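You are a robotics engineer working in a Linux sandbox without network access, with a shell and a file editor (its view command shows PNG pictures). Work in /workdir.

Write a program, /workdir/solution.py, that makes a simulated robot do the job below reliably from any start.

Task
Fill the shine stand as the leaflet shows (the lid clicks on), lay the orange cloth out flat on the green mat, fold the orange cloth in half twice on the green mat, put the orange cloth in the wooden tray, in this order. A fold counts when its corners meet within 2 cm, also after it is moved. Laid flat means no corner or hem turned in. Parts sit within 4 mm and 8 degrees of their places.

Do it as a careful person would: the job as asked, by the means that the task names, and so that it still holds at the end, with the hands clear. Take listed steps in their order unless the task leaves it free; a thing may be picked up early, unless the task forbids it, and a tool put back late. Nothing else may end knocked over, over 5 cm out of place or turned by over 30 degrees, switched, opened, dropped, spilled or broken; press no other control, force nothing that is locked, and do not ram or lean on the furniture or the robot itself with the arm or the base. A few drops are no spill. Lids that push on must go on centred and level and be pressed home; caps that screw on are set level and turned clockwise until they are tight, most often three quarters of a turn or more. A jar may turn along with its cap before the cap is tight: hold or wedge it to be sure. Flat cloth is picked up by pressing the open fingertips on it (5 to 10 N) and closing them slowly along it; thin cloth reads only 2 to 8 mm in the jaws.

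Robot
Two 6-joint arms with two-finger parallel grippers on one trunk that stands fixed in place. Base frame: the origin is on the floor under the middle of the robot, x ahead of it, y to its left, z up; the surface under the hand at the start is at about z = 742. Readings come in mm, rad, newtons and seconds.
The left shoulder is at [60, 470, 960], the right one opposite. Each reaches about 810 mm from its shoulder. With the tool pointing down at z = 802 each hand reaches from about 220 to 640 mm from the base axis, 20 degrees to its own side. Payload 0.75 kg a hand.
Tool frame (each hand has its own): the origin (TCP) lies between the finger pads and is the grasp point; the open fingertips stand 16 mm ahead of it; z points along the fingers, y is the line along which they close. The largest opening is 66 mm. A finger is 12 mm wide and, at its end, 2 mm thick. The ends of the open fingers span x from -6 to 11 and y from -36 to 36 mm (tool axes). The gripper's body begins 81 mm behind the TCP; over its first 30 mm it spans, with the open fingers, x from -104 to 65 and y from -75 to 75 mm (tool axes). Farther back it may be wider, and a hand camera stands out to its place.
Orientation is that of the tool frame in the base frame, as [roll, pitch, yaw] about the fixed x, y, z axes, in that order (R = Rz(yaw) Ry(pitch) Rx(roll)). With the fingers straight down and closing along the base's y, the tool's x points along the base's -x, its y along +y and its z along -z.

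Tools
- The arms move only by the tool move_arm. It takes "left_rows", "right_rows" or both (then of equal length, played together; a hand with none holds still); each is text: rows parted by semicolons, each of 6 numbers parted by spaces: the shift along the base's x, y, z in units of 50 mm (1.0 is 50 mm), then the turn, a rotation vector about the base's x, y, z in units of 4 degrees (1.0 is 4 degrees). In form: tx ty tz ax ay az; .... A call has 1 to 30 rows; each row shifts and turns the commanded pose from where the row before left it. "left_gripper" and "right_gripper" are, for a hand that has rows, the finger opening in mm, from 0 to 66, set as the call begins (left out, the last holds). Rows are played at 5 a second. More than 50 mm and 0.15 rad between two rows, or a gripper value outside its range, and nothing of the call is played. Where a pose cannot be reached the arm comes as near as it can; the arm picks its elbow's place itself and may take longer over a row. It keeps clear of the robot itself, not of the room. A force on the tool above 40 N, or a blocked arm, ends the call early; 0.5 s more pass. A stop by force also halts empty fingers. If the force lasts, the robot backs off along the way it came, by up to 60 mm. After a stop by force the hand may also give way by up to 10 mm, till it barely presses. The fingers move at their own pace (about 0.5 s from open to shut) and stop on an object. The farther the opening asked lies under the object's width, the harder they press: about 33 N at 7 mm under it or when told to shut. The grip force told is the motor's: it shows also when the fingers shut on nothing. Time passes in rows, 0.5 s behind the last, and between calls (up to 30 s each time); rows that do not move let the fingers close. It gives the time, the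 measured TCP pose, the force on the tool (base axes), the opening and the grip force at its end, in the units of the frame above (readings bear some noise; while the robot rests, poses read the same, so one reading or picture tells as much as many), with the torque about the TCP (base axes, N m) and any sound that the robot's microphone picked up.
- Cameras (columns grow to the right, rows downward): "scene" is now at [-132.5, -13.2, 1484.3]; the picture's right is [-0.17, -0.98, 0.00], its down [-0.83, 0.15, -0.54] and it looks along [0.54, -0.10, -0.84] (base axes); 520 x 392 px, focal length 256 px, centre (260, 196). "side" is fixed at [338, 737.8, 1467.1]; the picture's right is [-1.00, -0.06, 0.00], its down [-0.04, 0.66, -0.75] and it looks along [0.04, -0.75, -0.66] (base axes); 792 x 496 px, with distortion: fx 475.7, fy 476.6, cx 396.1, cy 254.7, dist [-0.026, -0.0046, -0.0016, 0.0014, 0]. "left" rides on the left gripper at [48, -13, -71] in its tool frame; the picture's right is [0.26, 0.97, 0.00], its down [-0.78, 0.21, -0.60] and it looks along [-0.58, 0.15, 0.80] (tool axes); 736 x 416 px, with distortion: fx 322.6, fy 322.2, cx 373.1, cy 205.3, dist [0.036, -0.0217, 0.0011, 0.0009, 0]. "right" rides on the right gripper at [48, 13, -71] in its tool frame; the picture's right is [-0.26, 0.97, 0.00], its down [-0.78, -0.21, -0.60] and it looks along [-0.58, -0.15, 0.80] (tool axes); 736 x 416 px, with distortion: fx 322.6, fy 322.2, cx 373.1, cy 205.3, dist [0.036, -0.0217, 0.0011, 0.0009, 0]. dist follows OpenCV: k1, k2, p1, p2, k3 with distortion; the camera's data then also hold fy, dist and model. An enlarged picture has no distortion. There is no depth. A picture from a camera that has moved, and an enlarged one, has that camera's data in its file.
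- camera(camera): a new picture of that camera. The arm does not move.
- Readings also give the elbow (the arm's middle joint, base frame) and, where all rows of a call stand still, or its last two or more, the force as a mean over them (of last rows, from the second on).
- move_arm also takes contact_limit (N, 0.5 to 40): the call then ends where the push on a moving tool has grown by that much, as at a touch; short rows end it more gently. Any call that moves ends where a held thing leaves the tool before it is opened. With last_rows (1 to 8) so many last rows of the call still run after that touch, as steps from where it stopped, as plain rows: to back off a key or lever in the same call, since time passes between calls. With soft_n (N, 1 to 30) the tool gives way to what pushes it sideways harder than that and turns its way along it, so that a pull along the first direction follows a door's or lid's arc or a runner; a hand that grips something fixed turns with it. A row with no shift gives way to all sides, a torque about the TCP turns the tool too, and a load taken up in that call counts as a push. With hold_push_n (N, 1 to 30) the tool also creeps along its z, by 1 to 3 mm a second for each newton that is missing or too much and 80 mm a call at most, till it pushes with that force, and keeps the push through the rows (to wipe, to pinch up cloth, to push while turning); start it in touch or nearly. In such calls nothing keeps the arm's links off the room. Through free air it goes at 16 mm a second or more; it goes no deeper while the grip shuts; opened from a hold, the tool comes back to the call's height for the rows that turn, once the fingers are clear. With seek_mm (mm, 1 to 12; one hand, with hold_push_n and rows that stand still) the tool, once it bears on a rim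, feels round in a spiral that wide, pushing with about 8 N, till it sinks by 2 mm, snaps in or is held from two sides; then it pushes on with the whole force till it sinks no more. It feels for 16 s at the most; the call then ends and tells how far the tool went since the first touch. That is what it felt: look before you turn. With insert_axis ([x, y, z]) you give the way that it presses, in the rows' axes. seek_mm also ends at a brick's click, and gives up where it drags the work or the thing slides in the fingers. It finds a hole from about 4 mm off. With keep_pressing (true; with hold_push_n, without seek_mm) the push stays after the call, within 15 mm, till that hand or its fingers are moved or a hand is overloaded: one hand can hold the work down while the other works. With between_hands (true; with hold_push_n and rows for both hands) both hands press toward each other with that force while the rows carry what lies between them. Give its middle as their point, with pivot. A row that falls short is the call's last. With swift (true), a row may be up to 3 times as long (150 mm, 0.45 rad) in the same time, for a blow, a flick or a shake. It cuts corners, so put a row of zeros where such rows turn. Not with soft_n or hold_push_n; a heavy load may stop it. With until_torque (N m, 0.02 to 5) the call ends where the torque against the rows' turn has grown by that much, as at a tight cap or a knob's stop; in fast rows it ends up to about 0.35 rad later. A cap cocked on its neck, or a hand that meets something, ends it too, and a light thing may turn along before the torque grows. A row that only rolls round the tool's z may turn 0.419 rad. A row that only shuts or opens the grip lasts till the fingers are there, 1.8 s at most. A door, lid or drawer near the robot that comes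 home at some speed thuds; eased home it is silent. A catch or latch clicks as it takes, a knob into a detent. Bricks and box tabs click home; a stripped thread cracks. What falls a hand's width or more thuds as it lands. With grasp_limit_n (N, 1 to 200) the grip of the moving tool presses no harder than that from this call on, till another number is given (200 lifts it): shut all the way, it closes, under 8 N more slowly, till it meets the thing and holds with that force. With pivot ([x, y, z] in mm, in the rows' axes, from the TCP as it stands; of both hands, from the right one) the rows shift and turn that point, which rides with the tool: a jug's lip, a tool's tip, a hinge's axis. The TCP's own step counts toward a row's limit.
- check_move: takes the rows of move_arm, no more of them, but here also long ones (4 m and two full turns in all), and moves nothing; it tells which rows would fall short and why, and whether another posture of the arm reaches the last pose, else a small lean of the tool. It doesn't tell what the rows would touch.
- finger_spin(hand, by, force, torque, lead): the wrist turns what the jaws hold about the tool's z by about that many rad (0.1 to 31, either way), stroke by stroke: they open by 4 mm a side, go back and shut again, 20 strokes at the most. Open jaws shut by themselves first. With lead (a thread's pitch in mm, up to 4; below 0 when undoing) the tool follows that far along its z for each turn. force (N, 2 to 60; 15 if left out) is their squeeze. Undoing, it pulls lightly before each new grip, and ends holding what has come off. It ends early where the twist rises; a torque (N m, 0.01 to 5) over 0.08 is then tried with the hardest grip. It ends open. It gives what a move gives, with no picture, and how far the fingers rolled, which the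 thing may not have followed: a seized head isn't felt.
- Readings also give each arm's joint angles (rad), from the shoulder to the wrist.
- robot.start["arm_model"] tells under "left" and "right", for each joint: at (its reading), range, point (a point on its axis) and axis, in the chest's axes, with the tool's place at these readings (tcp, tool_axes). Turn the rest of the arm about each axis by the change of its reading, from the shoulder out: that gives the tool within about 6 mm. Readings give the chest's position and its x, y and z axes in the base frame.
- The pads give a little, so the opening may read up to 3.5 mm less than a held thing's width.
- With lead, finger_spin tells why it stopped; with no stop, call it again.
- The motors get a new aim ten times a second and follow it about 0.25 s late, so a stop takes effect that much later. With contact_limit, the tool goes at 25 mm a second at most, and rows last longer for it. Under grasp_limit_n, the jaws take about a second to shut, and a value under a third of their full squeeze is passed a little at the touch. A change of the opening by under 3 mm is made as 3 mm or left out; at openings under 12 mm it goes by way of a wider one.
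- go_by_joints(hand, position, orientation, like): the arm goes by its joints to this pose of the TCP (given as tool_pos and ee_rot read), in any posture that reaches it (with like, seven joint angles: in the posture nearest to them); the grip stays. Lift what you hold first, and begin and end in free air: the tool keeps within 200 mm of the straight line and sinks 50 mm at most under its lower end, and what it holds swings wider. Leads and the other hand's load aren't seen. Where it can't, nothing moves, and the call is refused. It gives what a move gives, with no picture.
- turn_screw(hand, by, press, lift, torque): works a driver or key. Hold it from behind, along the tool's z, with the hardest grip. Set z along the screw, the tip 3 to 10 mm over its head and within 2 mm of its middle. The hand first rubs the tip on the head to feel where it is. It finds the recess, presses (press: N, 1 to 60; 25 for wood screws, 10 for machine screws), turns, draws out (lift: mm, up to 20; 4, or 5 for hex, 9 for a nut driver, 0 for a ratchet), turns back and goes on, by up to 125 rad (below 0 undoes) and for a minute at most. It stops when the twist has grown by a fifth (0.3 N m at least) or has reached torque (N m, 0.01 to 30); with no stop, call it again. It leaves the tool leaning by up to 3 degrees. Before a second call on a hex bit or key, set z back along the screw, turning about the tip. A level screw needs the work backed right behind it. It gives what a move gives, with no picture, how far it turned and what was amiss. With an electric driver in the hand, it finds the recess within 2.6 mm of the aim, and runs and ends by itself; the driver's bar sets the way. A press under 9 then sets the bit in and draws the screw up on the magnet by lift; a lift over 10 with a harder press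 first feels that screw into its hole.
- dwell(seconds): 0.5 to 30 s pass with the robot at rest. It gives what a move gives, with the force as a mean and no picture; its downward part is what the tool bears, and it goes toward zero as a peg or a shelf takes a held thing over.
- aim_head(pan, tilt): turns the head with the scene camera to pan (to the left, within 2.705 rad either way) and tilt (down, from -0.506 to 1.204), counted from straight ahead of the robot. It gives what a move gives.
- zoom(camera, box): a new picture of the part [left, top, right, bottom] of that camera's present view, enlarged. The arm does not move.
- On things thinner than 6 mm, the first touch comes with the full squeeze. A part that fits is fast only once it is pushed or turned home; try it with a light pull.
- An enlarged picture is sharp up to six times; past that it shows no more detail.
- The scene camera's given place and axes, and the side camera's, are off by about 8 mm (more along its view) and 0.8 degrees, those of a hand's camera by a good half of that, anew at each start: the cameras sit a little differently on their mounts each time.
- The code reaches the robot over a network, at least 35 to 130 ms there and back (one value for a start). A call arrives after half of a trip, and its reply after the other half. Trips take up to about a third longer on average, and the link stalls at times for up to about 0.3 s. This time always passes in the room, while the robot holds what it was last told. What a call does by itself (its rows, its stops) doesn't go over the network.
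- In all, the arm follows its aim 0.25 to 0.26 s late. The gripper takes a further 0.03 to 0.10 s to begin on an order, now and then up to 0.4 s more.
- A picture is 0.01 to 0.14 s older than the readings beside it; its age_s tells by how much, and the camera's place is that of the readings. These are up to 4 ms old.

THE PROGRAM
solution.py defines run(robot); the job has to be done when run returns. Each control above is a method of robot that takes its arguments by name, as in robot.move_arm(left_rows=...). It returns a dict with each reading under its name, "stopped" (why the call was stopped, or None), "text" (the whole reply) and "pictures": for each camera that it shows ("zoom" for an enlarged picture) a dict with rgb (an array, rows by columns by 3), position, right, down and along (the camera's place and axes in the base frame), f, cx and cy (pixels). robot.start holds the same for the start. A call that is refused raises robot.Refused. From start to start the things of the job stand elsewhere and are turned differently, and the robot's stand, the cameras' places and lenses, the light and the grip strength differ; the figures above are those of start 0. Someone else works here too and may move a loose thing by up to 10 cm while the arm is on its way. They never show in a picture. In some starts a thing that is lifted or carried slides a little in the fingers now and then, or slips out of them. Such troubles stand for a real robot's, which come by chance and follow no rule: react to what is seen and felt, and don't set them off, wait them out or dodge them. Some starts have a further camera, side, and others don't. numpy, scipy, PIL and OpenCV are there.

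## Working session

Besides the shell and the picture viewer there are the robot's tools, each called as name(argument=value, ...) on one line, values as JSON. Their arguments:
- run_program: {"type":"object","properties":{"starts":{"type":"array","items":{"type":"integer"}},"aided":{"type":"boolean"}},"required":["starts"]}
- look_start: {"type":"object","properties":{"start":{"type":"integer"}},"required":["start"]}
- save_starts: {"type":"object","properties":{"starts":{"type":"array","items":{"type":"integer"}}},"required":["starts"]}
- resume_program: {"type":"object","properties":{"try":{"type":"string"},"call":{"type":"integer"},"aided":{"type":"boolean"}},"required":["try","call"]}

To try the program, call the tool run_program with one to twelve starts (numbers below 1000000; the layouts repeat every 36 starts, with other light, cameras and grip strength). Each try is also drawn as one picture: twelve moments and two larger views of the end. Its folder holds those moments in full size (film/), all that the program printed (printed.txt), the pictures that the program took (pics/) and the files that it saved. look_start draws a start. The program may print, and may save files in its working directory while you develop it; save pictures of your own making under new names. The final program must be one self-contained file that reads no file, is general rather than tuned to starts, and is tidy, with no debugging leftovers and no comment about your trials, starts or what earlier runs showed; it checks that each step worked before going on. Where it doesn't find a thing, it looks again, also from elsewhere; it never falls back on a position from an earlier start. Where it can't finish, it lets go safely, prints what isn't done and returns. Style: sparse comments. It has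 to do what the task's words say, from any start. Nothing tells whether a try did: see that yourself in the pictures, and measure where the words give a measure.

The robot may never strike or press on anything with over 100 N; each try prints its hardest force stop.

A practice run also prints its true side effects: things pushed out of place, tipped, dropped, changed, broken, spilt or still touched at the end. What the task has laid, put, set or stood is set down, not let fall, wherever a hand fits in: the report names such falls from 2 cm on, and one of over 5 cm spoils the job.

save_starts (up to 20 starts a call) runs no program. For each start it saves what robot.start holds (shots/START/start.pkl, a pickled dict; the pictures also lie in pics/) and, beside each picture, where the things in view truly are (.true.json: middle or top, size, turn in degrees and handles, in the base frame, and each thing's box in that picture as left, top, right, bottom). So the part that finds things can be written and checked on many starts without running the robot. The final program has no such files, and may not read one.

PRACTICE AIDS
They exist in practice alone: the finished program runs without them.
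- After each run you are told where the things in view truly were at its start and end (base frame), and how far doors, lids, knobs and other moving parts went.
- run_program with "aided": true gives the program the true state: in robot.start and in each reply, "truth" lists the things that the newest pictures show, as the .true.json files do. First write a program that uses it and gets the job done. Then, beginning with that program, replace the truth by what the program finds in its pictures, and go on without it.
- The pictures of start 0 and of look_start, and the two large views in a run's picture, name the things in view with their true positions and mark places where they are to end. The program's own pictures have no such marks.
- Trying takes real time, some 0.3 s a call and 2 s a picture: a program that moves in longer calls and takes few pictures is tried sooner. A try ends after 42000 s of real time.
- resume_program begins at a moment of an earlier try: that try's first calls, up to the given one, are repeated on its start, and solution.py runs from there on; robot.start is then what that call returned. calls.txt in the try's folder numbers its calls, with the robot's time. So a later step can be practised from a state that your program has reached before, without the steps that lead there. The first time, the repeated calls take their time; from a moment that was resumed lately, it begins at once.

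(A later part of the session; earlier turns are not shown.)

```bash
cd /workdir && ls && ls src dev && wc -l src/*.py solution.py && cmp solution.py dev/solution_098.py && diff -r src dev/src_098
```

```text
cache
dev
pics
runs
shots
solution.py
src
start0
tmp
dev:
__pycache__
a1.py
a2.py
a3.py
a4.py
a5.py
a6.py
a7.py
a8.py
a9.py
ab.py
ab2.py
ab3.py
ab4.py
ab5.py
ab6.py
ab7.py
build.py
carve.py
chk.py
cloth_064.py
cloth_066.py
cloth_069.py
cloth_070.py
cloth_071.py
cloth_072.py
cloth_073.py
cloth_074.py
cloth_076.py
cloth_077.py
cloth_078.py
cloth_079.py
cloth_085.py
cloth_d2.py
cloth_flip.py
cloth_m2.py
cloth_pre_tidy.py
clothvis_076.py
colors.py
core_076.py
data.py
daub.py
dauber_fit.py
dry.py
ed.py
edge3d.py
f1b.py
f1c.py
f1check.py
fill019.py
fill024.py
flatfeat.py
full.py
full_cloth.py
gain.py
gain2.py
grid.py
judge097.py
kin.py
lib0.py
light.py
lint.py
logs.sh
loss.py
mont.py
offcal.py
oldexp
pair_old.py
pat.py
rake.py
reach1.py
reach2.py
rep.py
res_stow.py
show.sh
solution_075.py
solution_098.py
src_098
stages.py
sum.sh
survey017.py
t_br.py
t_cal.py
t_col.py
t_dim.py
t_dim2.py
t_f.py
t_f1.py
t_k.py
t_low.py
t_pair.py
t_s.py
trace.py
tray016.py
vis.py

src:
__pycache__
calib.py
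clear.py
cloth.py
clothvis.py
core.py
devlib.py
fill.py
main.py
pair.py
things.py
   228 src/calib.py
    53 src/clear.py
   566 src/cloth.py
   200 src/clothvis.py
   522 src/core.py
   147 src/devlib.py
   334 src/fill.py
    36 src/main.py
    44 src/pair.py
   190 src/things.py
  2079 solution.py
  4399 total
Binary files src/__pycache__/cloth.cpython-313.pyc and dev/src_098/__pycache__/cloth.cpython-313.pyc differ
Binary files src/__pycache__/devlib.cpython-313.pyc and dev/src_098/__pycache__/devlib.cpython-313.pyc differ
Binary files src/__pycache__/fill.cpython-313.pyc and dev/src_098/__pycache__/fill.cpython-313.pyc differ
diff -r src/cloth.py dev/src_098/cloth.py
119c119
<         self.crosswise = Pose([max(524, mat.p[0] - 60), mat.p[1] + 10 + 0.15 * (mat.p[0] - 495), MAT_Z])
---
>         self.crosswise = Pose([524, mat.p[1] + 10 + 0.15 * (mat.p[0] - 495), MAT_Z])
222,225c222,224
<         # The farther the mat is from the left shoulder, the more the cloth is turned and shifted toward that.
<         remote, utmost = np.clip((norm((mat.p - self.left.shoulder)[:2]) - [720, 800]) / [70, 15], 0, 1)
<         frame = mat @ Pose([max(-217 + 17 * remote - 9 * utmost, 250 - mat.p[0]), -8, 0], rot_z(0.13 * remote))
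<         start = frame @ Pose([0, 12 - 8 * remote + 12 * utmost, 0])
---
>         remote = np.interp(norm((mat.p - self.left.shoulder)[:2]), [720, 790], [0, 1])
>         frame = mat @ Pose([max(-217 + 17 * remote, 250 - mat.p[0]), -8, 0], rot_z(0.13 * remote))
>         start = frame @ Pose([0, 12 - 8 * remote, 0])
228,230d226
<         outermost = Pose([far, hem.span / 2, 0])
<         start = start @ outermost @ Pose(np.zeros(3), rot_z(P.get('yaw', 0.07) * utmost)) @ outermost.inverse()
<         log('far', far)  # DEV
512,513c508
<         x = np.clip(tray.p[0], 410, max(460, self.mat.p[0] - 90))
<         goal = Pose([x, min(-45, self.mat.p[1] + 120), MAT_Z], self.mat.R @ rot_z(np.pi / 2))
---
>         goal = Pose([np.clip(tray.p[0], 410, 460), min(-45, self.mat.p[1] + 120), MAT_Z], self.mat.R @ rot_z(np.pi / 2))
diff -r src/fill.py dev/src_098/fill.py
119,130c119,120
<         """A grip and the part's pose in its seat; a slot that is too far otherwise is entered leaning."""
<         goal = self.goal(part)
<         for lean in (0, 0.14, 0.21, 0.28) if part is self.brush else (0,):
<             planned = self.roomiest(part, Pose(goal.p + 14 * lean * UP, rot_y(-lean) @ goal.R))
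<             if planned:
<                 log('lean', lean)  # DEV
<                 return planned
<         raise Trouble("the %s is out of reach" % part.kind.name)
< 
<     def roomiest(self, part, goal):
<         """The grip and the turn of the goal that leave the hand most room; None if there are none."""
<         arm, solids = self.arm, self.solids(part)
---
>         """The grip and the part's pose in its seat that leave the hand most room."""
>         arm, goal, solids = self.arm, self.goal(part), self.solids(part)
153c143
<             return None
---
>             raise Trouble("the %s is out of reach" % part.kind.name)
298c288
<     def checked(self, part, view):
---
>     def checked(self, part, goal, view):
300d289
<         goal = self.goal(part)
327c316
<         return home and self.checked(part, view)
---
>         return home and self.checked(part, goal, view)
```

```bash
cd /workdir && cat src/cloth.py
```

```text
from devlib import *
from calib import *
from clothvis import *
from things import *
from pair import *

# ---------------------------------------------------------------- handling the cloth

BITE, INSET = 36.0, 16.0  # how much cloth a pinch takes up, and how far from a corner it is made
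HALF_FOLDED = np.array([148, 88, 0])  # half the sides of the cloth when it is folded once
HOLDING, TWO_LAYERS = 0.8, 2.05  # least jaw readings with cloth between the fingers
SCOOP = 42.0  # the least slope at which the hand clears the mat
SKEW = 20.0  # degrees by which the left hand points past a fold, to keep its body off the stand
END_INSET = 32.0  # how far from the cloth's end the left hand takes the first fold
P = {}  # DEV


class Mishap(Trouble):
    """Something that a new attempt may put right."""


class Miss(Mishap):
    """A mishap that leaves the cloth's folds as they were."""


def hem_frame(a, b):
    """The frame between two points, with a on its +y side."""
    return Pose(at_height((a + b) / 2, MAT_Z), rot_z(heading(a - b) - np.pi / 2))


def touching(arm, tip, yaw):
    axes = arm.easy_tool(tip + FINGERTIP[2] * UP, yaw).R
    return Pose(tip - axes @ FINGERTIP + 6 * abs(axes[2, 0]) * UP, axes)


def scooping(frame, spot, roll=0.0, opening=0.0, slope=SCOOP, yaw=0.0):
    """The hand pointing along the frame's y and down, with its lower fingertip at spot."""
    roll, slope, yaw = np.radians([roll, slope, yaw])
    axes = frame.R @ rot_z(yaw) @ rot([-np.pi / 2 - slope, 0, 0]) @ rot_z(np.pi + roll)
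    return Pose(frame.apply(spot) - axes @ (FINGERTIP - [0, np.sign(axes[2, 1]) * opening / 2, 0]), axes)


class Hem:
    """An edge of the cloth between the two hands; the x of its frames points into the cloth."""

    def __init__(self, rig, span):
        self.rig, self.span = rig, span
        self.loose = 0.0  # how much more than usual of the cloth hangs past the fingers

    def at(self, frame, x, z, roll=0.0, wider=0.0):
        half = (self.span + wider) / 2
        return hands_at(self.rig.arms, frame, [[x, half, z], [x, -half, z]], np.radians(roll))

    def go(self, *stations, **options):
        go(self.rig, *stations, **options)

    def carry(self, frame, *places, **options):
        carry(self.rig, *(self.at(frame, *place) for place in places), **options)

    def release(self, frame):
        self.carry(frame, (28, 16.5, 35), step=8)
        self.go(self.at(frame, 28, 16.5, 35), grip=44)
        self.go({arm: arm.aim.shifted(-35 * arm.aim.R[:, 2]) for arm in self.rig.arms}, step=12)
        self.leave(frame, 40)

    def leave(self, frame, x):
        self.go(self.at(frame, x, 70), self.at(frame, x, 150, wider=40), step=25)
        self.rig.park()


def go(rig, *stations, **options):
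    for arm, pose in (place for station in stations for place in station.items()):
        if clearance(pose, rig.obstacles, hand_points(40)) < -3:
            raise Mishap("something is in the way of the %s hand" % arm.side)
        if not arm.reaches(pose, 1):
            raise Mishap("the %s hand does not reach that far" % arm.side)
    if not rig.move({arm: [station[arm] for station in stations] for arm in stations[0]}, **options):
        raise Mishap("a move was cut short")


def carry(rig, *stations, **options):
    go(rig, *stations, **options)
    if min(arm.opening for arm in stations[0]) < HOLDING:
        raise Mishap("the cloth slipped out of the fingers")


def raised(station, height):
    return {arm: arm.eased(pose.shifted(height * UP), 9) for arm, pose in station.items()}


def drag(rig, stations, force):
    """Draws the pressing fingertips along and takes them clear; how far the cloth got is for the eyes to tell."""
    with suppress(Mishap):
        go(rig, *stations, push=-force * UP, rest=1)
    end = {arm: arm.aim for arm in stations[0]}
    go(rig, raised(end, 20), raised(end, 120), step=20)
    rig.park()


def let_go(rig):
    """Lowers any cloth that is held, opens the hands and takes them clear."""
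    holding = [arm for arm in rig.arms if HOLDING < arm.opening < 13]
    if holding:
        room = min(arm.aim.apply(hand_points(40))[:, 2].min() for arm in holding) - MAT_Z
        rig.move({arm: [arm.eased(arm.aim.shifted(min(26 - room, 0) * UP))] for arm in holding}, step=15)
        rig.move({arm: [arm.aim] for arm in holding}, grip=40)
    for arm in rig.arms:
        if arm.aim.p[2] < MAT_Z + 160:
            back = arm.aim.shifted(-40 * arm.aim.R[:, 2])
            rig.move({arm: [arm.eased(back), arm.eased(back.shifted(100 * UP))]}, step=15)
    rig.park()


class Folding:
    def __init__(self, rig, mat):
        self.rig, self.mat = rig, mat
        self.left, self.right = rig.arms
        # Where the cloth lies for its second fold: within reach of both hands.
        self.crosswise = Pose([max(524, mat.p[0] - 60), mat.p[1] + 10 + 0.15 * (mat.p[0] - 495), MAT_Z])
        self.tray = None
        self.round, self.leeway = 0, 0.0  # the leeway is for small flaws that outlast turning the cloth over
        self.overhang = 0.0  # of the first fold's upper right corner, which hides the lower one

    def see(self, point=None, radius=330, height=2):
        return see_cloth(self.rig, self.mat, point, radius, height)

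    def press(self, shape, station, force):
        """Sets the fingertips on the cloth, unless it has been moved."""
        rig = self.rig
        go(rig, raised(station, 16))
        rig.settle(raised(station, 14), 1.5, 3)
        if shape and not shape.still_in(rig.head_view(shape.centre, 260), self.mat):
            raise Miss("the cloth was moved")
        go(rig, station, step=5, free=False)
        go(rig, station, rows=2, push=-force * UP)

    def pinch(self, shape, station):
        self.press(shape, station, 7)
        go(self.rig, station, rows=2, push=-7 * UP, grip=0, grasp_limit_n=200)
        st(self.rig, 'shut', *station)  # DEV
        try:
            carry(self.rig, raised(station, 33), step=15)
        except Mishap:
            raise Miss("the pinch missed")
        finally: st(self.rig, 'lift', *station)  # DEV

    def scoop(self, arm, fold, slope, depth, back=0):
        """Slips a finger under the pinned cloth's fold and grips its faces; the fold's y points into the cloth."""
        rig = self.rig

        def at(x, y, z):
            return {arm: scooping(fold, [x, y, z], 180 * (arm is self.left), 26, slope, SKEW * (arm is self.left))}

        go(rig, at(0, -10, 12), grip=26)
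        rig.settle(at(0, -10, 9), 1.5, 2)
        go(rig, at(0, -7, 1.5), rows=2, free=False)
        self.dev(arm.side[0] + '0', fold, arm)  # DEV
        # Moving to and fro, the finger slides under the fold instead of pushing it along.
        strokes = [*zip((12, -12) * 4 + (0,), np.linspace(-4, depth, 9)), (0, depth), (0, depth - back)]
        go(rig, *(at(x, y, 1.5 + max(y, 0) / 20) for x, y in strokes), step=12, rest=1, free=False)
        self.dev(arm.side[0] + '1', fold, arm); snap(rig, 'h' + arm.side[0], fold.p, 90)  # DEV
        go(rig, {arm: arm.aim}, rows=2, grip=0, grasp_limit_n=200, free=False)
        self.dev(arm.side[0] + '2', fold, arm); snap(rig, 'g' + arm.side[0], fold.p, 90); st(rig, 'shut', arm)  # DEV
        if arm.opening < HOLDING:
            raise Miss("the fold was not caught")

    def attempt(self, step, shape):
        for _ in range(3):
            try:
                return step(shape)
            except Miss as miss:
                print("Trying again:", miss)
                log('SAY', step.__name__, miss)  # DEV
                let_go(self.rig)
                shape = self.see()
        return step(shape)

    def take_corners(self, shape):
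        """Pinches the two corners of the nearest short hem."""
        corners = [corner for corner in shape.corners if corner.angle < 2.2 and corner.bluntness < 8]
        pairs = [(a, b) for a in corners for b in corners if 230 < (b.index - a.index) % len(shape.edge) < 335
                 and norm(a.p - b.p) > 170 and unit(a.p - b.p)[1] > 0.35]
        if not pairs:
            raise Miss("no two corners of the cloth are in sight")
        pair = min(pairs, key=lambda pair: pair[0].p[0] + pair[1].p[0] - pair[0].p[1] + pair[1].p[1])
        grips = {}
        for arm, corner, side in zip(self.rig.arms, pair, (1, -1)):
            frame = Pose(corner.p, rot_z(corner.inward + side * np.pi / 4))
            twist = wrap(frame.yaw) + side * np.pi / 2 - arm.outward(corner.p)
            grips[arm] = max((hand_at(arm, frame @ Pose([BITE / 2 - 2, -side * INSET, 0], rot_z(turn)), 1.5 * UP, side)
                              for turn in np.clip(twist + np.arange(5) * 0.15, -2.9, 2.9) - twist),
                             key=lambda grip: min(clearance(grip, self.rig.obstacles, hand_points(40)), 12))
        go(self.rig, raised(grips, 110), grip=BITE + 4)
        self.pinch(shape, grips)
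        return hem_frame(pair[0].p, pair[1].p), Hem(self.rig, CLOTH_WIDTH - 2 * INSET - 4)

    def over_hem(self, shape, x, opening):
        """Brings the hands over the near corners, x from the hem; returns the hem's frame and the hem."""
        left, right = (corner.p for corner in shape.extremes()[:2])
        frame, hem = hem_frame(left, right), Hem(self.rig, norm(left - right) - 2 * INSET)
        hem.go(hem.at(frame, x, 150, wider=60), hem.at(frame, x, 70, wider=10), grip=opening)
        return frame, hem

    def take_hem(self, shape):
        """Pinches two corners; of a cloth that has been folded the upper ones, with all fingers on that layer."""
        if not (self.round and shape.is_doubled()):
            return self.take_corners(shape)
        if np.diff(shape.box()[1]) < 0:
            shape = self.turn_back(shape)
        frame, hem = self.over_hem(shape, 29, BITE + 4)
        frame, hem.span = frame @ Pose([0, -4, 0]), hem.span - 8
        self.pinch(shape, hem.at(frame, 29, 3))
        if max(arm.opening for arm in self.rig.arms) > 3.1:
            raise Miss("both layers came up")
        hem.loose = 12.0
        return frame, hem

    def spread(self, shape):
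        """Lifts the cloth by two corners and lays it down from the far end."""
        mat = self.mat
        _, hem = self.take_hem(shape)
        # The farther the mat is from the left shoulder, the more the cloth is turned and shifted toward that.
        remote, utmost = np.clip((norm((mat.p - self.left.shoulder)[:2]) - [720, 800]) / [70, 15], 0, 1)
        frame = mat @ Pose([max(-217 + 17 * remote - 9 * utmost, 250 - mat.p[0]), -8, 0], rot_z(0.13 * remote))
        start = frame @ Pose([0, 12 - 8 * remote + 12 * utmost, 0])
        aside = start.local(self.left.shoulder) - [0, hem.span / 2, 0]
        far = min(425 - 10 * remote, mat.p[0] + 205 - frame.p[0], aside[0] + np.sqrt(790 ** 2 - aside[1] ** 2))
        outermost = Pose([far, hem.span / 2, 0])
        start = start @ outermost @ Pose(np.zeros(3), rot_z(P.get('yaw', 0.07) * utmost)) @ outermost.inverse()
        log('far', far)  # DEV
        hem.carry(start, (170, 200), (230, 350), (far, 346), step=30, rest=7)
        hem.go(hem.at(start, far, 329), hem.at(start, min(far - 60, 340), 282), hem.at(frame, 100, 70), step=25)
        hem.carry(frame, (62 + hem.loose, 40, 35), step=18)
        hem.release(frame @ Pose([10 + hem.loose, 0, 0]))
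        return self.see()

    def smooth(self, shape):
        """Stretches the creases out of the near corners by opening the fingers on them."""
        frame, hem = self.over_hem(shape, 21, 31)
        self.press(shape, hem.at(frame, 21, 1.5), 6)
        hem.go(hem.at(frame, 18, 1.5), rows=2, push=-6 * UP, grip=42)
        hem.leave(frame, 18)
        return self.see()

    def flatten(self, shape):
        for _ in range(2):
            if shape.area > 0.92 * CLOTH_WIDTH * CLOTH_LENGTH:
                shape = self.smooth(shape)
                if shape.is_flat(self.leeway):
                    return shape
        raise Mishap("the cloth does not lie flat")

    def lay_free_hem(self, frame, hem):
        """Lifts the cloth and lays its hanging half down in front; returns where that hem lies."""
        hem.span -= 5
        hem.carry(frame, (110, 170), (130, 300), (120, 352), step=30)
        place = Pose([max(360, self.mat.p[0] - 140), min(-60, self.mat.p[1] + 50), MAT_Z], self.mat.R)
        hang, half = CLOTH_LENGTH - BITE, CLOTH_LENGTH / 2
        hem.carry(place, (-85, hang + 40), step=30, rest=5)
        # The hanging hem is brushed along the mat, so that it cannot tuck under.
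        hem.carry(place, (-85, hang + 24), (33, hang - 25), (half + 8, hang - half + 12), step=25, rest=2)
        return place

    def turn_over(self, shape):
        """Opens the cloth out so that its other hem comes to lie in front."""
        frame, hem = self.take_hem(shape)
        place = self.lay_free_hem(Pose(frame.p, self.mat.R), hem)
        hem.carry(place, (130, 90), (92, 22), step=18)
        hem.go(hem.at(place, 92, 22), grip=44)
        hem.leave(place, 92)
        return self.see()

    def fold_once(self, shape):
        """Lifts the near hem, lays the far one down in front, and brings the near one back onto it."""
        if not shape.is_flat(self.leeway):
            shape = self.flatten(shape)
        frame, hem = self.over_hem(shape, BITE / 2 - 2, BITE + 4)
        self.pinch(shape, hem.at(frame, BITE / 2 - 2, 1.5))
        if min(arm.opening for arm in self.rig.arms) < TWO_LAYERS - 0.1:
            raise Miss("only the very hem was caught")
        place = self.lay_free_hem(frame, hem)
        laid = self.see(place.p, 200)
        ends = [laid.corner_toward(place, (-1, side)).p for side in (1, -1)]
        note(self, 'lay1', laid, place, ends)  # DEV
        slant = shape.slant()
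        frame = hem_frame(*ends) @ (Pose([-4, -8.5, 0], rot_z(0.023)) if slant > 0 else Pose([-4, 1, 0]))
        hem.carry(frame, (120, 108), (79, 76, 17), (50, 44, 35), step=18)
        hem.release(frame)
        shape = self.see(place.apply([60, 0, 0]), 210, 4)
        gaps = np.subtract([corner.p for corner in shape.extremes()[:2]], ends) @ frame.R
        log('gaps', slant, I(gaps[:, :2]))  # DEV
        self.overhang = np.clip(2.5 - gaps[1, 0], -2.5, 14)
        if max(norm(gaps).max() - 22, -11 - gaps[int(slant > 0), 0]) > self.leeway or not shape.is_folded_once():
            note(self, 'bad1', shape, self.mat)  # DEV
            raise Mishap("the corners of the first fold do not meet")
        return shape

    def swing(self, shape, start, goal):
        """Slides the folded cloth from pose to pose under two fingertips; its hems are on their -y side."""
        rig = self.rig
        # Far from its shoulder, the left wrist would straighten out.
        nearer = np.interp(norm((self.crosswise.p - self.left.shoulder)[:2]), [775, 805], [7, 29])

        def on(part):
            frame = start.moved(part * start.twist_to(goal))
            reach, (x, y, _) = np.abs(frame.R) @ HALF_FOLDED, frame.p
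            if part:
                frame = Pose([max(x, 295 + reach[0]), min(y, self.mat.p[1] + 222 - reach[1]), MAT_Z], frame.R)
< truncated lines 309-314 >
...t in np.linspace(0, 1, 25)[1:]], 6)
        turned = self.see(goal.p, 230, 3)
        box, sides = turned.box()
        if sides.argmax() != np.abs(goal.R[:, 0]).argmax() or abs(box.yaw) > 0.25:
            raise Mishap("the cloth did not turn")
        return turned

    def turn(self, shape):
        """Turns the folded cloth till its hems lie to the right."""
        left, right = (corner.p for corner in shape.extremes()[:2])
        return self.swing(shape, Pose(left, rot_z(heading(right - left))) @ Pose(HALF_FOLDED), self.crosswise)

    def turn_back(self, shape):
        goal = Pose([self.mat.p[0] - 70, min(-60, self.mat.p[1] + 50), MAT_Z], rot_z(-np.pi / 2))
        return self.swing(shape, shape.box()[0], goal)

    def dev(self, name, frame, arm=None):  # DEV
        arm = arm or self.right; view = hand_view(self.rig, arm); cv2.imwrite('v_%s.png' % name, view.rgb[..., ::-1]); keep(name, view, frame, true_corners(self), arm.pose)  # DEV
        log('TR', name, I(frame.local(true_corners(self))), 'tip', I(frame.local(arm.pose.apply(FINGERTIP))), 'lag', I(arm.aim.twist_to(arm.pose)[:3]), 'F', I(arm.force), [round(a.opening, 1) for a in self.rig.arms])  # DEV

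    def pinching(self, frame, spot, tilt, roll=0.0):
        skew, roll, tilt = np.radians([SKEW, roll, tilt])
        return hand_at(self.left, frame @ Pose(spot, rot_z(skew)), np.zeros(3), 0, roll, tilt)

    def take_end(self, shape):
        """Lifts the near end by its fold, slips a finger under it and follows the edge to the corners."""
        rig, left, right = self.rig, self.left, self.right
        spine, near, far, _ = (corner.p for corner in shape.extremes())
        laid = Pose(near, rot_z(heading(far - near)))
        x = laid.local(spine)[0] + END_INSET
        fold = Pose(shape.edge_at(laid, x), laid.R @ rot_z(np.pi))
        span = laid.local(fold.p)[1] - 19
        pin = {right: scooping(laid, [x, span - 40, 3], slope=44)}
        if not rig.jump_near(right, scooping(laid, [x, 60, 90], slope=38), True):
            raise Miss("the wrist did not turn")
        go(rig, {left: self.pinching(laid, [x, span, 120], 25), **raised(pin, 50)}, grip={left: 26, right: 0})
        self.press(shape, pin, 8)
        self.scoop(left, fold, np.interp(norm((fold.p - left.shoulder)[:2]), [660, 700], [56, 50]), 21, 9)
        span += 7
        carry(rig, {left: self.pinching(laid, [x, span - 16, 24], 40)}, step=8)
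        self.dev('t0', laid)  # DEV
        go(rig, raised(pin, 15), {right: scooping(laid, [x, 55, 33], slope=44)}, step=12)
        top = laid.apply([x, span - 12, 52])
        carry(rig, {left: self.pinching(laid, laid.local(top), 42, 6)}, step=5)
        corner = Pose(self.see(near + [0, 50, 0], 130).corner_toward(laid, (-1, -1)).p, laid.R)
        x, y, _ = corner.local(top)
        snap(rig, 'up', near + [0, 50, 0], 130); log('TR up', I(corner.local(true_corners(self))), 'span', round(y), I(laid.local(corner.p)))  # DEV
        return (corner, y + 24, *self.trace(corner, x, y + 24))

    def trace(self, corner, held_x, span):
        """Follows the lifted edge to its corners and grips them; returns how far they stand out of the grip."""
        rig, left, right = self.rig, self.left, self.right
        x, y = 0.7 * (held_x - END_INSET), span - 44

        def tracing(x, y, z, yaw=-66, slope=38, roll=50):
            return scooping(corner, [x, y, z], roll, 66, slope, yaw)

        go(rig, {right: tracing(-14, 10, 40, -45, 34, 5)}, {right: tracing(x - 20, y - 16, 22)}, grip=66, step=15)
        rig.settle({right: tracing(x - 16, y, 8)}, 2, 2)
        go(rig, {right: tracing(x + 32, y - 6, 8)}, step=8)
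        self.dev('t1', corner); snap(rig, 'in', corner.p + [0, 70, 0], 130)  # DEV
        last = (28, 29, 6)
        go(rig, {left: self.pinching(corner, [held_x, span - 14, 44], 30, -5),
                 right: tracing(38, 34, 7, -55, 36, 0)}, step=5)
        self.dev('t2', corner)  # DEV
        go(rig, {left: self.pinching(corner, [held_x, span - 10, 34], 24, -12),
                 right: tracing(*last, 0, 40, 0)}, rows=12)
        self.dev('t3', corner)  # DEV
        go(rig, {right: scooping(corner, last, 0, 34, 40)}, rows=2, grip=0, grasp_limit_n=200)
        if right.opening < HOLDING:
            raise Miss("the corners were not caught")
        held = self.see(corner.p, 110, 21)
        ray = held.view.pose.p - at_height(held.corner_toward(corner, (-1, -1)).p, MAT_Z + 21)
        eye, ray = right.pose.local(held.view.pose.p), ray @ right.pose.R
        aside, _, deep = (eye - ray * eye[1] / ray[1] - FINGERTIP) * [1, 1, -1]
        true = (right.pose.local(true_corners(self))[[0, 3]] - FINGERTIP) * [1, 1, -1]  # DEV
        log('TR held', I([aside, deep]), I(true), round(right.opening, 1)); note(self, 'held', held, corner)  # DEV
        if right.opening < TWO_LAYERS or aside + deep > 75 or deep < 4:
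            raise Mishap("the corners did not come up together")
        return min(aside, 5 + 0.72 * aside), min(deep, 38)

    def fold_again(self, shape):
        """Turns the near half over onto the far one, like a page."""
        rig, left, right = self.rig, self.left, self.right
        if norm(shape.centre - self.crosswise.p) > 30:
            shape = self.swing(shape, shape.box()[0], self.crosswise)
        corner, span, aside, deep = self.take_end(shape)

        def both(frame, x, z, roll, spine=None):
            edge = rot_y(np.radians(roll))[:, 0]
            ahead = np.clip(frame.local(spine.p)[0] - 26, -30, 35) if spine else 0
            spot = 9 * edge + [x + ahead, span - deep - 10 * edge[0] ** 2, z]
            # The left wrist cannot roll as far as the right one.
            slope = np.interp(roll, [0, 30, 55, 90, 126, 144, 162, 172], [62, 41, 28, 20, 37, 53, 65, 70])
            angles = 180 - min(roll, 45 + roll / 2), 0, slope, 180 + SKEW * (roll == 0)
            return {left: left.unwound(left.eased(scooping(frame, spot, *angles), 13)),
                    right: scooping(frame, [x, 0, z], roll, 0, SCOOP - 31 * edge[2] ** 2)}

        # The right wrist can roll right over only once it is bent forward again.
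        lifted = both(corner @ Pose([0, 24, 0]), 20, 50, 0)
        lifted[right] = lifted[right].shifted(10 * corner.R[:, 1])
        carry(rig, {**lifted, right: right.straightened(lifted[right], -0.2)}, rows=12, free=False)
        if not rig.jump(right, right.straightened(lifted[right], 0.2)):
            raise Mishap("the wrist did not turn")
        snap(rig, 'sw1', corner.p + [0, 70, 0], 130); st(rig, 'sw1'); log('TR sw1', I(corner.local(true_corners(self))))  # DEV
        carry(rig, lifted, rows=12, free=False)
        start = Pose([max(self.mat.p[0] - 260, 264), corner.p[1] + 20, MAT_Z], corner.R)
        carry(rig, both(start, 55, 80, 30), both(start, 0, 105, 55), step=12, rest=1)
        laid = self.see(start.apply([170, 60, 0]), 170, 3)
        goal, spine = (Pose(far_corner(laid.edge, corner, side), corner.R) for side in (-1, 1))
        note(self, 'apex', laid, goal); g0, s0 = goal, spine  # DEV
        offset, radius = Pose([-15 - 0.4 * aside, 18.5 + 0.3 * deep + 0.6 * self.overhang, 0]), 150 - aside
        arc = [(-radius * (1 + 0.96 * np.cos(angle)), 0.88 * radius * np.sin(angle) + 8, np.degrees(angle))
               for angle in np.linspace(0.4, 0.9, 6) * np.pi]
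        carry(rig, *(both(goal @ offset, *point, spine) for point in arc), step=15, rest=2)
        # The lower half is drawn along a little.
        goal = corner_under_hand(rig, right, self.mat, goal @ Pose([-19, -6, 0]))
        spine = corner_under_hand(rig, left, self.mat, spine @ Pose([4, -4, 0]))
        log('TR drift', I(g0.local(goal.p)[:2]), I(g0.local([s0.p, spine.p])[:, :2])); snap(rig, 'lowh', goal.apply([-60, 70, 0]), 150); log('TR low', I(goal.local(true_corners(self)))); self.place = goal  # DEV
        place = goal @ offset
        carry(rig, both(place, -3, 20, 172, spine), step=8)
        go(rig, {left: left.aim}, grip=22)
        way_out = -24 * left.aim.R[:, 2], [-20, 14, 110]
        go(rig, *({left: left.unwound(left.aim.shifted(shift))} for shift in way_out), step=12)
        rig.park(left)
        rig.settle({right: scooping(place, [0, 0, 14], 175)}, 1.0, 3)
        self.dev('set', goal)  # DEV
        go(rig, {right: scooping(place, [0, 0, 14], 175, 14)}, grip=14)
        go(rig, {right: scooping(place, [0, -deep - 16, 16], 175, 14)}, step=6)
        self.dev('out', goal)  # DEV
        go(rig, {right: right.aim.shifted(110 * UP)})
        rig.park()
        shape = self.see(goal.apply([-75, 85, 0]), 170, 6)
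        log('is_folded2', I(shape.box()[1]), round(shape.area / shape.box()[1].prod(), 2), int(shape.creases(25)), int(shape.creases(35)), I(goal.local(shape.extremes()[2].p)))  # DEV
        if not shape.is_folded_twice():
            note(self, 'bad2', shape, self.mat)  # DEV
            raise Trouble("the corners of the second fold do not meet")
        return shape

    def pat(self, shape):
        """Presses the four corners down onto each other."""
        frame = Pose(shape.extremes()[2].p, shape.box()[0].R @ rot_z(0.75 * np.pi))
        station = {self.right: hand_at(self.right, frame, [30, 0, 5], -1)}
        go(self.rig, raised(station, 110), raised(station, 26), grip=34)
        self.press(shape, station, 8)
        go(self.rig, raised(station, 20), raised(station, 110), step=15)
        self.rig.park()
        return self.see(shape.centre, 170, 6)

    def fold(self):
        """Lays the cloth flat and folds it twice, starting afresh where a step goes wrong."""
        steps = [self.spread, self.flatten, self.fold_once, self.turn, self.fold_again, self.pat]
        step = None
        for round_ in range(5):
            if round_ < P.get('round', 0): continue  # DEV
            self.round, self.leeway = round_, 6.0 * (round_ >= 2)
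            try:
                shape = self.see()
                if step in steps[-2:] and shape.is_folded_twice():
                    return
                # Turned over twice, the cloth has had each hem hanging free, and lies on the same face again.
                for step in [self.turn_over] * 2 * (round_ in (2, 4)) + steps:
                    if P.get('fail') == step.__name__: P['fail'] = None; raise Mishap('forced')  # DEV
                    shape = self.attempt(step, shape)
                    report(self, step.__name__, shape)  # DEV
                return
            except Mishap as mishap:
                print("Laying the cloth out again:", mishap)
                log('SAY', step.__name__, mishap)  # DEV
                let_go(self.rig)
        raise Trouble("the cloth could not be folded neatly")

    def find_tray(self):
        """Where the tray stands now; its frame is turned least from the base's axes."""
        middle = self.mat.apply([0, -350, 0])
        for view, radius in zip(outlooks(self.rig, middle, 260), (260, 420, 420)):
            fits = [TRAY.refine([view], self.tray)] if self.tray else []
            pose, support = max(fits + [TRAY.search(view, middle, (radius, radius))], key=lambda fit: fit[1])
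            log('tray', round(support, 2), pose and self.mat.local(pose.p))  # DEV
            if support > TRAY.enough:
                self.tray = pose
                return Pose(at_height(pose.p, MAT_Z), rot_z(wrap(pose.yaw, np.pi / 2)))
        raise Mishap("the wooden tray was not found")

    def slide(self, shape, start, goal):
        """Slides the folded cloth from pose to pose under the open fingers."""
        rig, right = self.rig, self.right

        def on(part):
            return {right: hand_at(right, start.moved(part * start.twist_to(goal)), [-10, 0, 5], -1)}

        go(rig, raised(on(0), 120), grip=60)
        self.press(shape, on(0), 7)
        drag(rig, [on(part) for part in np.linspace(0, 1, 21)[1:]], 7)

    def face_tray(self, shape):
        """Turns the folded cloth till its last fold faces the tray."""
        tray = self.find_tray()
        x = np.clip(tray.p[0], 410, max(460, self.mat.p[0] - 90))
        goal = Pose([x, min(-45, self.mat.p[1] + 120), MAT_Z], self.mat.R @ rot_z(np.pi / 2))
        box, sides = shape.box()
        self.slide(shape, box @ Pose(np.zeros(3), rot_z(np.pi / 2 * (sides[0] > sides[1]))), goal)
        turned = self.see(goal.p, 170, 6)
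        box, sides = turned.box()
        if sides[0] < sides[1] or abs(box.yaw) > 0.35:
            raise Miss("the cloth did not turn")
        return turned

    def stow(self, shape):
        """Pins the folded cloth, slips a finger under its last fold, and draws it into the tray by that."""
        rig, left, right = self.rig, self.left, self.right
        tray, box = self.find_tray(), shape.box()[0]
        spine = Pose(shape.edge_at(box @ Pose(np.zeros(3), rot_z(np.pi)), 0), box.R)

        def at(frame, y, z, slope, opening=0.0):
            return {right: scooping(frame, [0, y, z], 0, opening, slope)}

        pin = {left: touching(left, spine.apply([0, 64, 6]), left.outward(spine.p) + 1.2)}
        go(rig, {**raised(pin, 110), **at(spine, -30, 110, 50, 26)}, grip={left: 0, right: 26})
        self.press(shape, pin, 8)
        self.scoop(right, spine, 38, 19)
        go(rig, raised(pin, 20), raised(pin, 120), step=20)
        rig.park(left)
        carry(rig, at(spine, 10, 30, 45), at(tray, 160, 50, 55), step=12)
        tray = self.find_tray()
        carry(rig, at(tray, 80, 50, 60), at(tray, 0, 36, 68), step=12)
        snap(rig, 'h2', tray.apply([0, 80, 0]), 150); log('TR tow', spread(true_corners(self), 2), I(tray.local(true_corners(self))))  # DEV
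        carry(rig, at(tray, -42, 20, 74), at(tray, -50, 9, 75), step=8)
        go(rig, at(tray, -62, 9, 75, 22), grip=22)
        go(rig, at(tray, -74, 32, 82, 22), at(tray, -60, 130, 90), step=15)
        rig.park()
        return tray

    def put_away(self):
        for _ in range(3):
            try:
                shape = self.attempt(self.face_tray, self.see(None, 280, 6))
                report(self, 'face', shape)  # DEV
                tray = self.attempt(self.stow, shape)
            except Mishap as mishap:
                print("Trying again:", mishap)
                log('SAY stow', mishap)  # DEV
                let_go(self.rig)
                continue
            for _ in range(3):
                stowed = see_cloth_in_tray(self.rig, tray, shape)
                if stowed is None or box_distance(tray.local(stowed.centre), TRAY.half, 0) > -45:
                    break
                report(self, 'stow', stowed); log('in tray', round(box_distance(tray.local(stowed.edge), TRAY.half, 0).max()), I(stowed.box()[1]))  # DEV
                if box_distance(tray.local(stowed.edge), TRAY.half, 0).max() < -2:
                    return
                self.slide(None, *(Pose(p + 6 * UP, tray.R @ rot_z(np.pi / 2)) for p in (stowed.centre, tray.p)))
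        raise Trouble("the cloth does not lie in the tray")
```

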